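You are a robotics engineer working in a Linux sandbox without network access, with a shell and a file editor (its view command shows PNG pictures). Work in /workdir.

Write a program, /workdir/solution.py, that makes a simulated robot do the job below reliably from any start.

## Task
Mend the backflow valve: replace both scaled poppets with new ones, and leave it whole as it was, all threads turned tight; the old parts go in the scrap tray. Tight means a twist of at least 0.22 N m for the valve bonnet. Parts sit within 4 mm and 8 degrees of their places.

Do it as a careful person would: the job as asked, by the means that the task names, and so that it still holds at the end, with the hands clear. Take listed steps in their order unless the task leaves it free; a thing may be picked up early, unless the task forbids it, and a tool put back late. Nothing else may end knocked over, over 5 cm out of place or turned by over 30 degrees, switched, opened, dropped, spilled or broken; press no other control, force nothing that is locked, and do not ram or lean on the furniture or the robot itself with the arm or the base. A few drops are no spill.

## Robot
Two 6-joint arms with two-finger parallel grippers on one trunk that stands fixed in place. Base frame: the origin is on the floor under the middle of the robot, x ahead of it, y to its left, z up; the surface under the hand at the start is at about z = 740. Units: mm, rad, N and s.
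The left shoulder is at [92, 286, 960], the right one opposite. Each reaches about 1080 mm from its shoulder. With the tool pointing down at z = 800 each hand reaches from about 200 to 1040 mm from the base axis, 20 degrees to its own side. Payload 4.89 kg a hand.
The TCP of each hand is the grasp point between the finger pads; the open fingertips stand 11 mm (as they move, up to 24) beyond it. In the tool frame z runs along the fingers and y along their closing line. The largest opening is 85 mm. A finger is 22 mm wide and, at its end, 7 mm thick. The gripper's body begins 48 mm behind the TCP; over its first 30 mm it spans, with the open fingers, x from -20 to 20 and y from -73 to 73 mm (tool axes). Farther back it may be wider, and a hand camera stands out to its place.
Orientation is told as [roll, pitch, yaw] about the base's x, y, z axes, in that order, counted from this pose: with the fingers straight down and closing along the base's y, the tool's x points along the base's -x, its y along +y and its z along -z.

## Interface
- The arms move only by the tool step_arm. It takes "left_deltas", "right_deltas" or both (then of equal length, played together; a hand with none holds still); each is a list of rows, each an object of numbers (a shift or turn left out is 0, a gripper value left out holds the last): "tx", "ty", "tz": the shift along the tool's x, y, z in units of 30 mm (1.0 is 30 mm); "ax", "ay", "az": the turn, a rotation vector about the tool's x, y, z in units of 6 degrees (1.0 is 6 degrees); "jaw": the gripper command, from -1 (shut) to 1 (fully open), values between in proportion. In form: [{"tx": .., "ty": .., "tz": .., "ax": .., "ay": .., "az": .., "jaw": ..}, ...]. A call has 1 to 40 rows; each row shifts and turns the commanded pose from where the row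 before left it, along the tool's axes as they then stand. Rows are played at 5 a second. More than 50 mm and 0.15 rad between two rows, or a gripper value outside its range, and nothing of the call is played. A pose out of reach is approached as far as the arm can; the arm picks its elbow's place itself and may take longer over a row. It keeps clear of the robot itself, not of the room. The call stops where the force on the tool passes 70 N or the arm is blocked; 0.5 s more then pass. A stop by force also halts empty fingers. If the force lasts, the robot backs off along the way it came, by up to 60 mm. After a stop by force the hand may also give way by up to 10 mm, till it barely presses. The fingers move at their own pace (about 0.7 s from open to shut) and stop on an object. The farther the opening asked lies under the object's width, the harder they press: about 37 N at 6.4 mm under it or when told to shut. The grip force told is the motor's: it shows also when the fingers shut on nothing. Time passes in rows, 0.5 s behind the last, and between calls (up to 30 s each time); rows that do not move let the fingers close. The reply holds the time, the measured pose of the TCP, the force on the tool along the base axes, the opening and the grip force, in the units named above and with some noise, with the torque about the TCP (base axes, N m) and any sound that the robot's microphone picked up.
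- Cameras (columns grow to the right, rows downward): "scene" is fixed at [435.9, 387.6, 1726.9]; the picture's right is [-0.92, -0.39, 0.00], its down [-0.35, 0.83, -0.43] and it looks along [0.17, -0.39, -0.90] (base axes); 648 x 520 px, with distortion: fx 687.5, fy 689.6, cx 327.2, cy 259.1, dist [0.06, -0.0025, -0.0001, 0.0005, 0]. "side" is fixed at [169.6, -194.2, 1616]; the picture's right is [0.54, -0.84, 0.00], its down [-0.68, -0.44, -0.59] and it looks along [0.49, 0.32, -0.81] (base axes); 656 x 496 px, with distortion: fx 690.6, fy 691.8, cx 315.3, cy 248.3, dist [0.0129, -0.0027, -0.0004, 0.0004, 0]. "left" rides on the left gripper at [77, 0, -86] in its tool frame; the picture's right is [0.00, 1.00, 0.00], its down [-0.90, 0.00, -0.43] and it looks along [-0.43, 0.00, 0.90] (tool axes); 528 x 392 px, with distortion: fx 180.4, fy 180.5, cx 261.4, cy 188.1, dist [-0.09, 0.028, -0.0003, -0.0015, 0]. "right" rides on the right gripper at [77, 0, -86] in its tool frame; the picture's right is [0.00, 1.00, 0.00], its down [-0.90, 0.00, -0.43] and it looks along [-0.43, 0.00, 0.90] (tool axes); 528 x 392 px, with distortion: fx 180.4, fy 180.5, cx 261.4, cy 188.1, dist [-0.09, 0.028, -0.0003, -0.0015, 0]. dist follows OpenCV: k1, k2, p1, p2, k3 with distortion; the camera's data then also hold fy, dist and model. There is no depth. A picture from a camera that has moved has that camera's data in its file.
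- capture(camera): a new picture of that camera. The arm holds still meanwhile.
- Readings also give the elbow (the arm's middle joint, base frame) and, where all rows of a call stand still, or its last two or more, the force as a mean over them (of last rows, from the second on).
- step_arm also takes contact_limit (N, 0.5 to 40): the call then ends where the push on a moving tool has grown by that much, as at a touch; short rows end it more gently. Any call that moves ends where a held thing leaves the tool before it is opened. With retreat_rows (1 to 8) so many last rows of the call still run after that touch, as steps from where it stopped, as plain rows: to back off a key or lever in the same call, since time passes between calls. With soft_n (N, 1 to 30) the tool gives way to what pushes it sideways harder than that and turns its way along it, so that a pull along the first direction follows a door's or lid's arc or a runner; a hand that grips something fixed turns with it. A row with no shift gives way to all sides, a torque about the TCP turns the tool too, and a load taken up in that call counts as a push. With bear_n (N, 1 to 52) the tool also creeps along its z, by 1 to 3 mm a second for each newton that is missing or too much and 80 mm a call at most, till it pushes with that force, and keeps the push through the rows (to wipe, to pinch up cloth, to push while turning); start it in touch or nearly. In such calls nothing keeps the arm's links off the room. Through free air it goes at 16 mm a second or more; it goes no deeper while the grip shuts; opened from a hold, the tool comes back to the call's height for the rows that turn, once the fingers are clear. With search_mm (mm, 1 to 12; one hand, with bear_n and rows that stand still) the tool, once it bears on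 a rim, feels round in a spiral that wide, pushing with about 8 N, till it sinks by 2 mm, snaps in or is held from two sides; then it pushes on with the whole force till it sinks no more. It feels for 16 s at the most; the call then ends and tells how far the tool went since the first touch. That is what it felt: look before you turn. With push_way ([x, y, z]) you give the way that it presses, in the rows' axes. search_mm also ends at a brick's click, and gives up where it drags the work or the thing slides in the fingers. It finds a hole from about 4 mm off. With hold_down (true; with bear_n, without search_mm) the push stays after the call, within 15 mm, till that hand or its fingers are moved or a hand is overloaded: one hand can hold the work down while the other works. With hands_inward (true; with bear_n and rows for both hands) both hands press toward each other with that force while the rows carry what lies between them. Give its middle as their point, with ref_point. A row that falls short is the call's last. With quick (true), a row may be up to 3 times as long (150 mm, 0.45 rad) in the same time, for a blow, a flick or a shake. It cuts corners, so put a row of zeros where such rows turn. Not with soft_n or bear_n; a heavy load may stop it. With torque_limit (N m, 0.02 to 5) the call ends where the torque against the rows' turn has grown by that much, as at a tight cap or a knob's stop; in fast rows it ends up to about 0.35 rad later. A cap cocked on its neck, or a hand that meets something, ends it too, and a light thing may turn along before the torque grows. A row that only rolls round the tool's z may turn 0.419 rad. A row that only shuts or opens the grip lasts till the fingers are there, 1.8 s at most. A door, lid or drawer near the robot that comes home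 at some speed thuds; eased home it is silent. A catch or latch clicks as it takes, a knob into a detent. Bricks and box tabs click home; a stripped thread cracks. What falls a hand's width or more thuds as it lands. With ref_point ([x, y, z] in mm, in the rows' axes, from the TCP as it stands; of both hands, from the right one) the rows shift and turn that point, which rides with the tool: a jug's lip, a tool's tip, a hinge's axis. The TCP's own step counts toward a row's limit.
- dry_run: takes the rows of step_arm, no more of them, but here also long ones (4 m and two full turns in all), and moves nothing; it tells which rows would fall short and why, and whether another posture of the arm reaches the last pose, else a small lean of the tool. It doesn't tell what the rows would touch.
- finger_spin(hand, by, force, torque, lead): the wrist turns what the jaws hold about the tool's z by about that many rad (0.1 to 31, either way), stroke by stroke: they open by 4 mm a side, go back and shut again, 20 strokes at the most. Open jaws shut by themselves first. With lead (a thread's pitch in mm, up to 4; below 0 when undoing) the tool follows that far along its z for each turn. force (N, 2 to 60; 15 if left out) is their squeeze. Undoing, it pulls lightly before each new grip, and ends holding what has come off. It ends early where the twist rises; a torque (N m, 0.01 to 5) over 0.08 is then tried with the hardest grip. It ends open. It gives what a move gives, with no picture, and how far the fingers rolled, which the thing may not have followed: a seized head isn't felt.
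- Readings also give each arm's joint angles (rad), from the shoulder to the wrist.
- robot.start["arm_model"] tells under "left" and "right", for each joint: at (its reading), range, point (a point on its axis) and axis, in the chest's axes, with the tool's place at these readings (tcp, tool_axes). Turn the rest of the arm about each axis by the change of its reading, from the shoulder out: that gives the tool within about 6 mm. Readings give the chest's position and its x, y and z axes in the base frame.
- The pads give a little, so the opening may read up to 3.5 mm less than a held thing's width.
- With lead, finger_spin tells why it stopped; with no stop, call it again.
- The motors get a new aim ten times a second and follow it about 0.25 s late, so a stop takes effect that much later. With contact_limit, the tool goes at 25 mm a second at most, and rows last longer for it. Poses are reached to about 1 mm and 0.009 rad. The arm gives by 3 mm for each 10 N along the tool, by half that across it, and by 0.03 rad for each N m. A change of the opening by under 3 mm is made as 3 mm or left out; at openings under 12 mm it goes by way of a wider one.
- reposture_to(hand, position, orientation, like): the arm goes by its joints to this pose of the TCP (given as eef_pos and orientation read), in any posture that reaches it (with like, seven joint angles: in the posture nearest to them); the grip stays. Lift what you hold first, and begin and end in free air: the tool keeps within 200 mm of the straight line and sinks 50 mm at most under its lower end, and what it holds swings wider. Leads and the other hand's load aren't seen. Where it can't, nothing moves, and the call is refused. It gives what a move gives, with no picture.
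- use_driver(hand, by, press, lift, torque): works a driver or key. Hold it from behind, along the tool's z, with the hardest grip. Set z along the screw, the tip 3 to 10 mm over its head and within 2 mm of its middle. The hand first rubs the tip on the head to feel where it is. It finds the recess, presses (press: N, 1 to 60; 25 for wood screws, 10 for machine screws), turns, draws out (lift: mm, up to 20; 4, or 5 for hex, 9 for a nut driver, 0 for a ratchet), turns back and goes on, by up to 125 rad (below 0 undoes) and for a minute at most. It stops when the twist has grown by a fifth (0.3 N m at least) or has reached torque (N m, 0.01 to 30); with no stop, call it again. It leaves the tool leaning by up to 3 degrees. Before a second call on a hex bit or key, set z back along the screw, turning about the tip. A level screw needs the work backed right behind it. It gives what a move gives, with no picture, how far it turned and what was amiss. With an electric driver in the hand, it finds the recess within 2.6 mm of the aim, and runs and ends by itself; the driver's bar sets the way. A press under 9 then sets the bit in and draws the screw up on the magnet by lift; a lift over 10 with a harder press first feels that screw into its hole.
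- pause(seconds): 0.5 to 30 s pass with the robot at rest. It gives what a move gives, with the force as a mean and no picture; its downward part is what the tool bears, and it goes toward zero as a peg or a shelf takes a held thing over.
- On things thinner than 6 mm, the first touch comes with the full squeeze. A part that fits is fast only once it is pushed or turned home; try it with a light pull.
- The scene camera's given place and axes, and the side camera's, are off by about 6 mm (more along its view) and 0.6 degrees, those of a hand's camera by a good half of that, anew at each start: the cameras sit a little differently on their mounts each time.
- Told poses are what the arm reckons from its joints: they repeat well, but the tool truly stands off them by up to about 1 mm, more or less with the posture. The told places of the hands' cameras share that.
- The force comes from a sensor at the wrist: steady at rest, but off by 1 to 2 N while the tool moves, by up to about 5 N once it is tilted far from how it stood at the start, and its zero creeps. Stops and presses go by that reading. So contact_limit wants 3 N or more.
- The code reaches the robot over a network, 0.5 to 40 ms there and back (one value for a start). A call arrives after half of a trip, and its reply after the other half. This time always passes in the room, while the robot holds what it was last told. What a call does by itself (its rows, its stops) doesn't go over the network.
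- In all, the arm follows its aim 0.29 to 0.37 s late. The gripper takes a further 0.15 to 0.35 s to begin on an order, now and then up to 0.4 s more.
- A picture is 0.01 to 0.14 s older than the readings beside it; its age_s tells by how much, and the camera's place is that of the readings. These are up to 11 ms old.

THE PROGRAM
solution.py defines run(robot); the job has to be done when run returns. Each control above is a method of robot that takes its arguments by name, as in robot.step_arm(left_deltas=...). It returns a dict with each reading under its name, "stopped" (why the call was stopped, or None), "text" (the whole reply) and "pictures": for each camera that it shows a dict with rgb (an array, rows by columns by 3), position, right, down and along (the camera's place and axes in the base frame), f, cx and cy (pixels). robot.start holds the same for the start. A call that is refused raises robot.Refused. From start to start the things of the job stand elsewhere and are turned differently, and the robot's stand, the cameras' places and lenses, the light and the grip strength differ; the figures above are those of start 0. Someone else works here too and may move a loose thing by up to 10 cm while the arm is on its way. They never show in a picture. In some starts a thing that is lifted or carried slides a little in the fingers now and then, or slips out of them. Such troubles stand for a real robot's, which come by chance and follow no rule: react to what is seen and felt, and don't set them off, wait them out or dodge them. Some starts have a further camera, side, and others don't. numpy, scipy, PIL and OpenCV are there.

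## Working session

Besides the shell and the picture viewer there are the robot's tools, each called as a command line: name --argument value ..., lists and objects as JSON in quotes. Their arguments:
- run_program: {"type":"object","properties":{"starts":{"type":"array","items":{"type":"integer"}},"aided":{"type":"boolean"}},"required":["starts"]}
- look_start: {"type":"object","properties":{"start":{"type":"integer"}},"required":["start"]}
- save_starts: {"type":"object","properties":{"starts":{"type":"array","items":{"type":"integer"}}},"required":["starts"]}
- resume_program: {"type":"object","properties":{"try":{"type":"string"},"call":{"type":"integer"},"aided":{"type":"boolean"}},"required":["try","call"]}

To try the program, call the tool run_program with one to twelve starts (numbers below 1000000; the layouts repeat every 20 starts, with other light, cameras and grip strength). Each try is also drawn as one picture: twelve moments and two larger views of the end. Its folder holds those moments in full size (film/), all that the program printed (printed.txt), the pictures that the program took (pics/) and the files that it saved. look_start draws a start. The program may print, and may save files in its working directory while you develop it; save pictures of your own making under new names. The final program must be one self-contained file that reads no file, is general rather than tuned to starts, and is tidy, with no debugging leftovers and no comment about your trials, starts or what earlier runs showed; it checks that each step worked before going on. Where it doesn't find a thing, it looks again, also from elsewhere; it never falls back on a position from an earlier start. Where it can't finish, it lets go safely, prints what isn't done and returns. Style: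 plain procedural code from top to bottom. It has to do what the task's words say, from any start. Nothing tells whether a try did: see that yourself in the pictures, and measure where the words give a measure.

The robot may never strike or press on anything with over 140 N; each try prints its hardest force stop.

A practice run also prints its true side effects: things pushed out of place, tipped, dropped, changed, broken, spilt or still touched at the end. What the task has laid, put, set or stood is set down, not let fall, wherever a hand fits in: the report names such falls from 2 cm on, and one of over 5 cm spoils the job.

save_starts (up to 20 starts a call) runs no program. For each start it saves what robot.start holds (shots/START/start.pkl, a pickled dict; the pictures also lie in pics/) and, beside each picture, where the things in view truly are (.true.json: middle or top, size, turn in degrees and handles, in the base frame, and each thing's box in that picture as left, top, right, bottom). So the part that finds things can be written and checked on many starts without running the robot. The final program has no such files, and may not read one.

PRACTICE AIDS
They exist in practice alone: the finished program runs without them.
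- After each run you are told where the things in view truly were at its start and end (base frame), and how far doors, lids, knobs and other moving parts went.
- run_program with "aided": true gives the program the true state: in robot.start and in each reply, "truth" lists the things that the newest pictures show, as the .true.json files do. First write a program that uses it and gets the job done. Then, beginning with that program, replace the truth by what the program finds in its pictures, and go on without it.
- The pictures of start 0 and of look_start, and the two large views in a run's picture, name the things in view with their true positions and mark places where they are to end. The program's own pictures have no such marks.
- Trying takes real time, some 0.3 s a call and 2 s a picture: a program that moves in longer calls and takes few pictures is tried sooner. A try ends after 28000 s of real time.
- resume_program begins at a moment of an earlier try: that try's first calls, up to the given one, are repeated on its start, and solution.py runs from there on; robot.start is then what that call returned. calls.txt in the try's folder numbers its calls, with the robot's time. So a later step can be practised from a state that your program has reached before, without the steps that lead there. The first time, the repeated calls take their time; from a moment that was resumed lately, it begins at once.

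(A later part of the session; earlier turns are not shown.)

View /workdir/runs/027_start322/film.png

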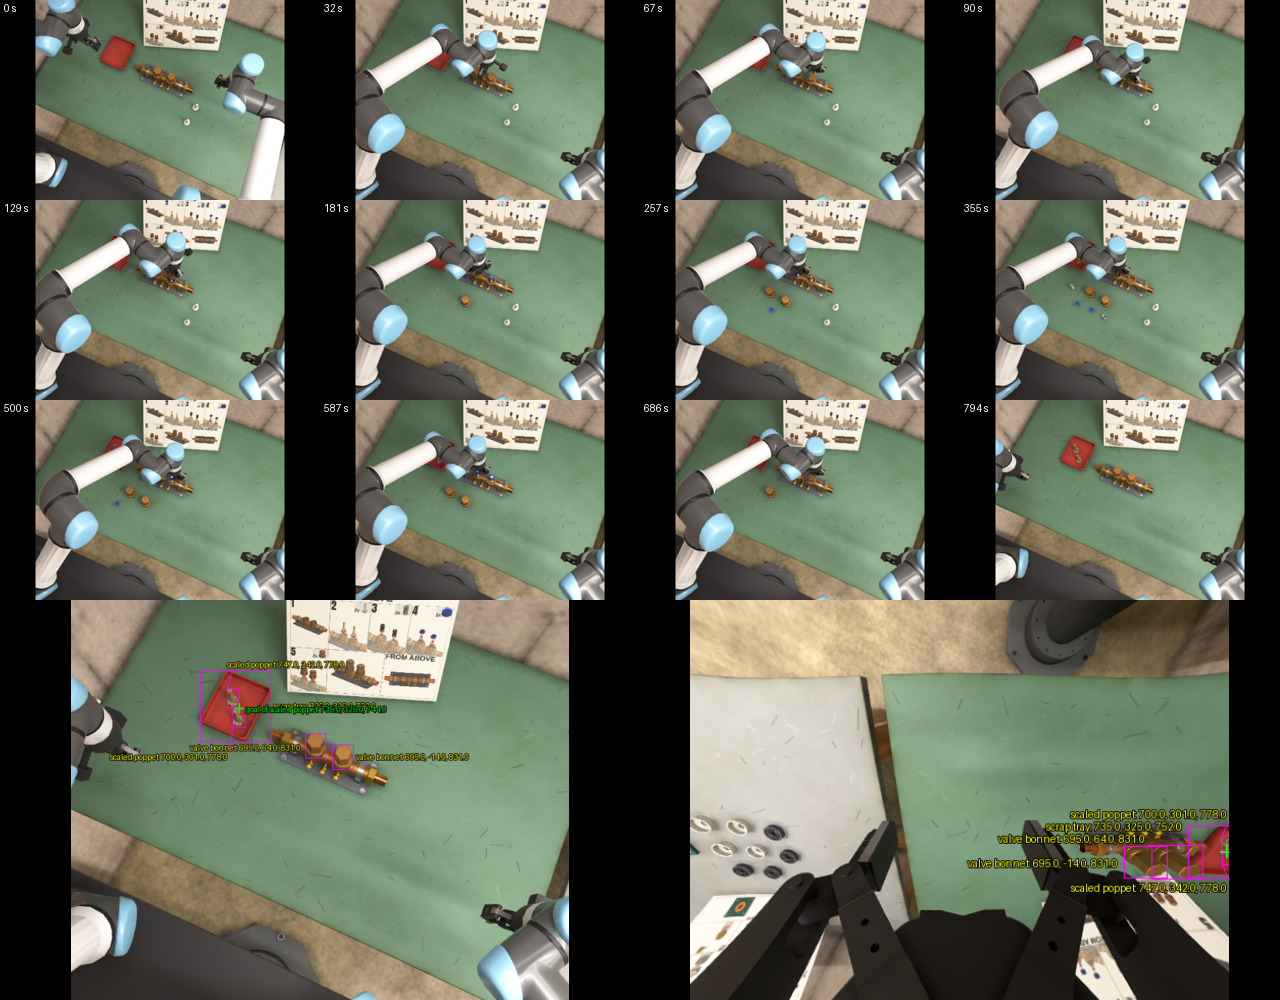

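View /workdir/runs/026_start304/film.png

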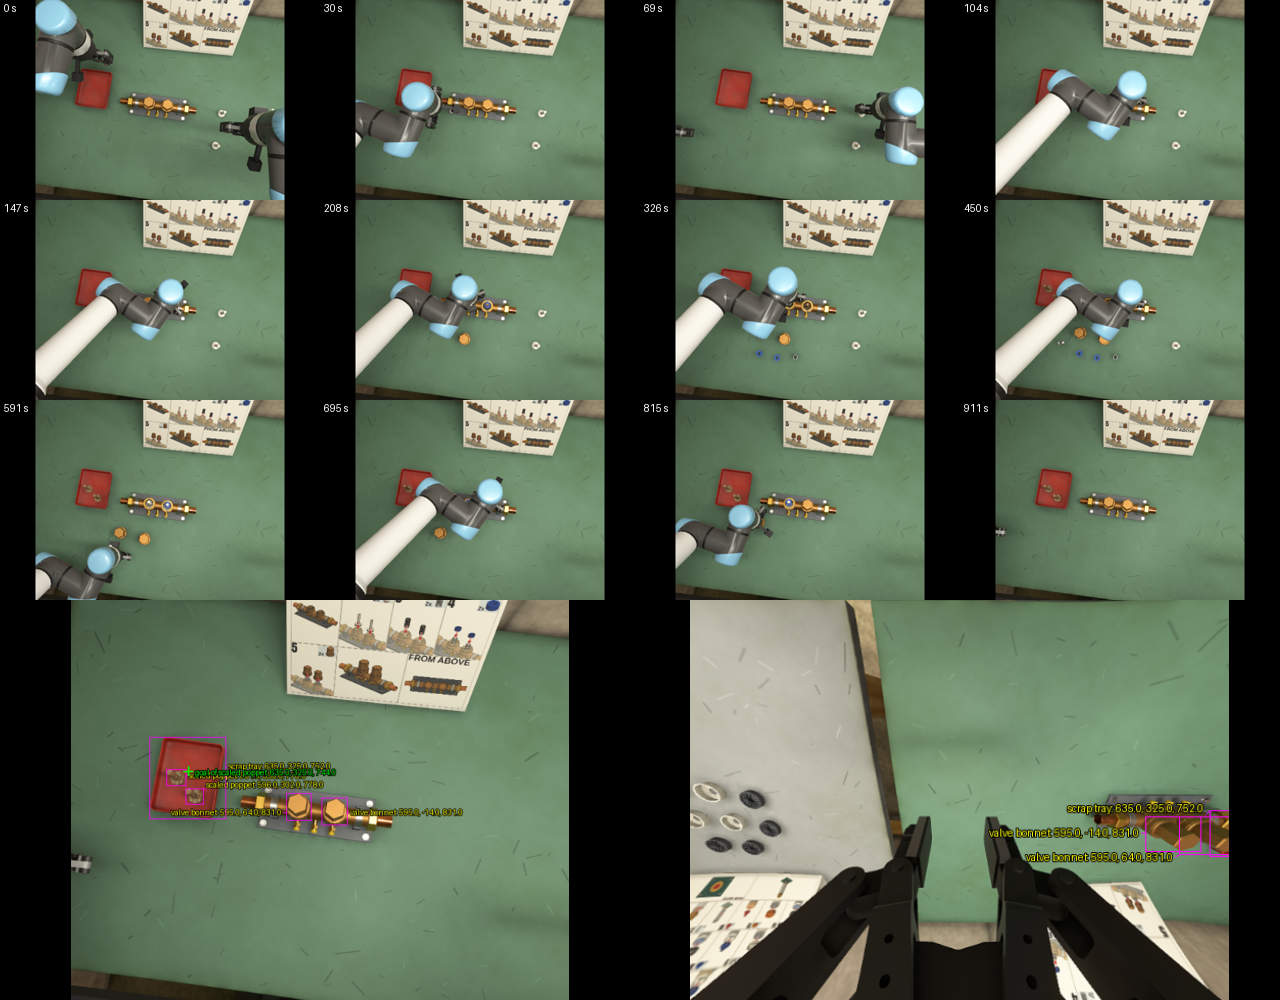

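```bash
cd /workdir && md5sum solution.py runs/027_start322/solution.py runs/026_start300/solution.py && grep -nE "open\(|pickle|truth|imwrite|import " solution.py
```

```text
749f97ef57e90aff8da3ac0bbf281530  solution.py
749f97ef57e90aff8da3ac0bbf281530  runs/027_start322/solution.py
749f97ef57e90aff8da3ac0bbf281530  runs/026_start300/solution.py
5:import cv2
6:import numpy as np
7:from scipy.ndimage import gaussian_filter1d
8:from scipy.optimize import least_squares
9:from scipy.spatial.transform import Rotation as Rot
```

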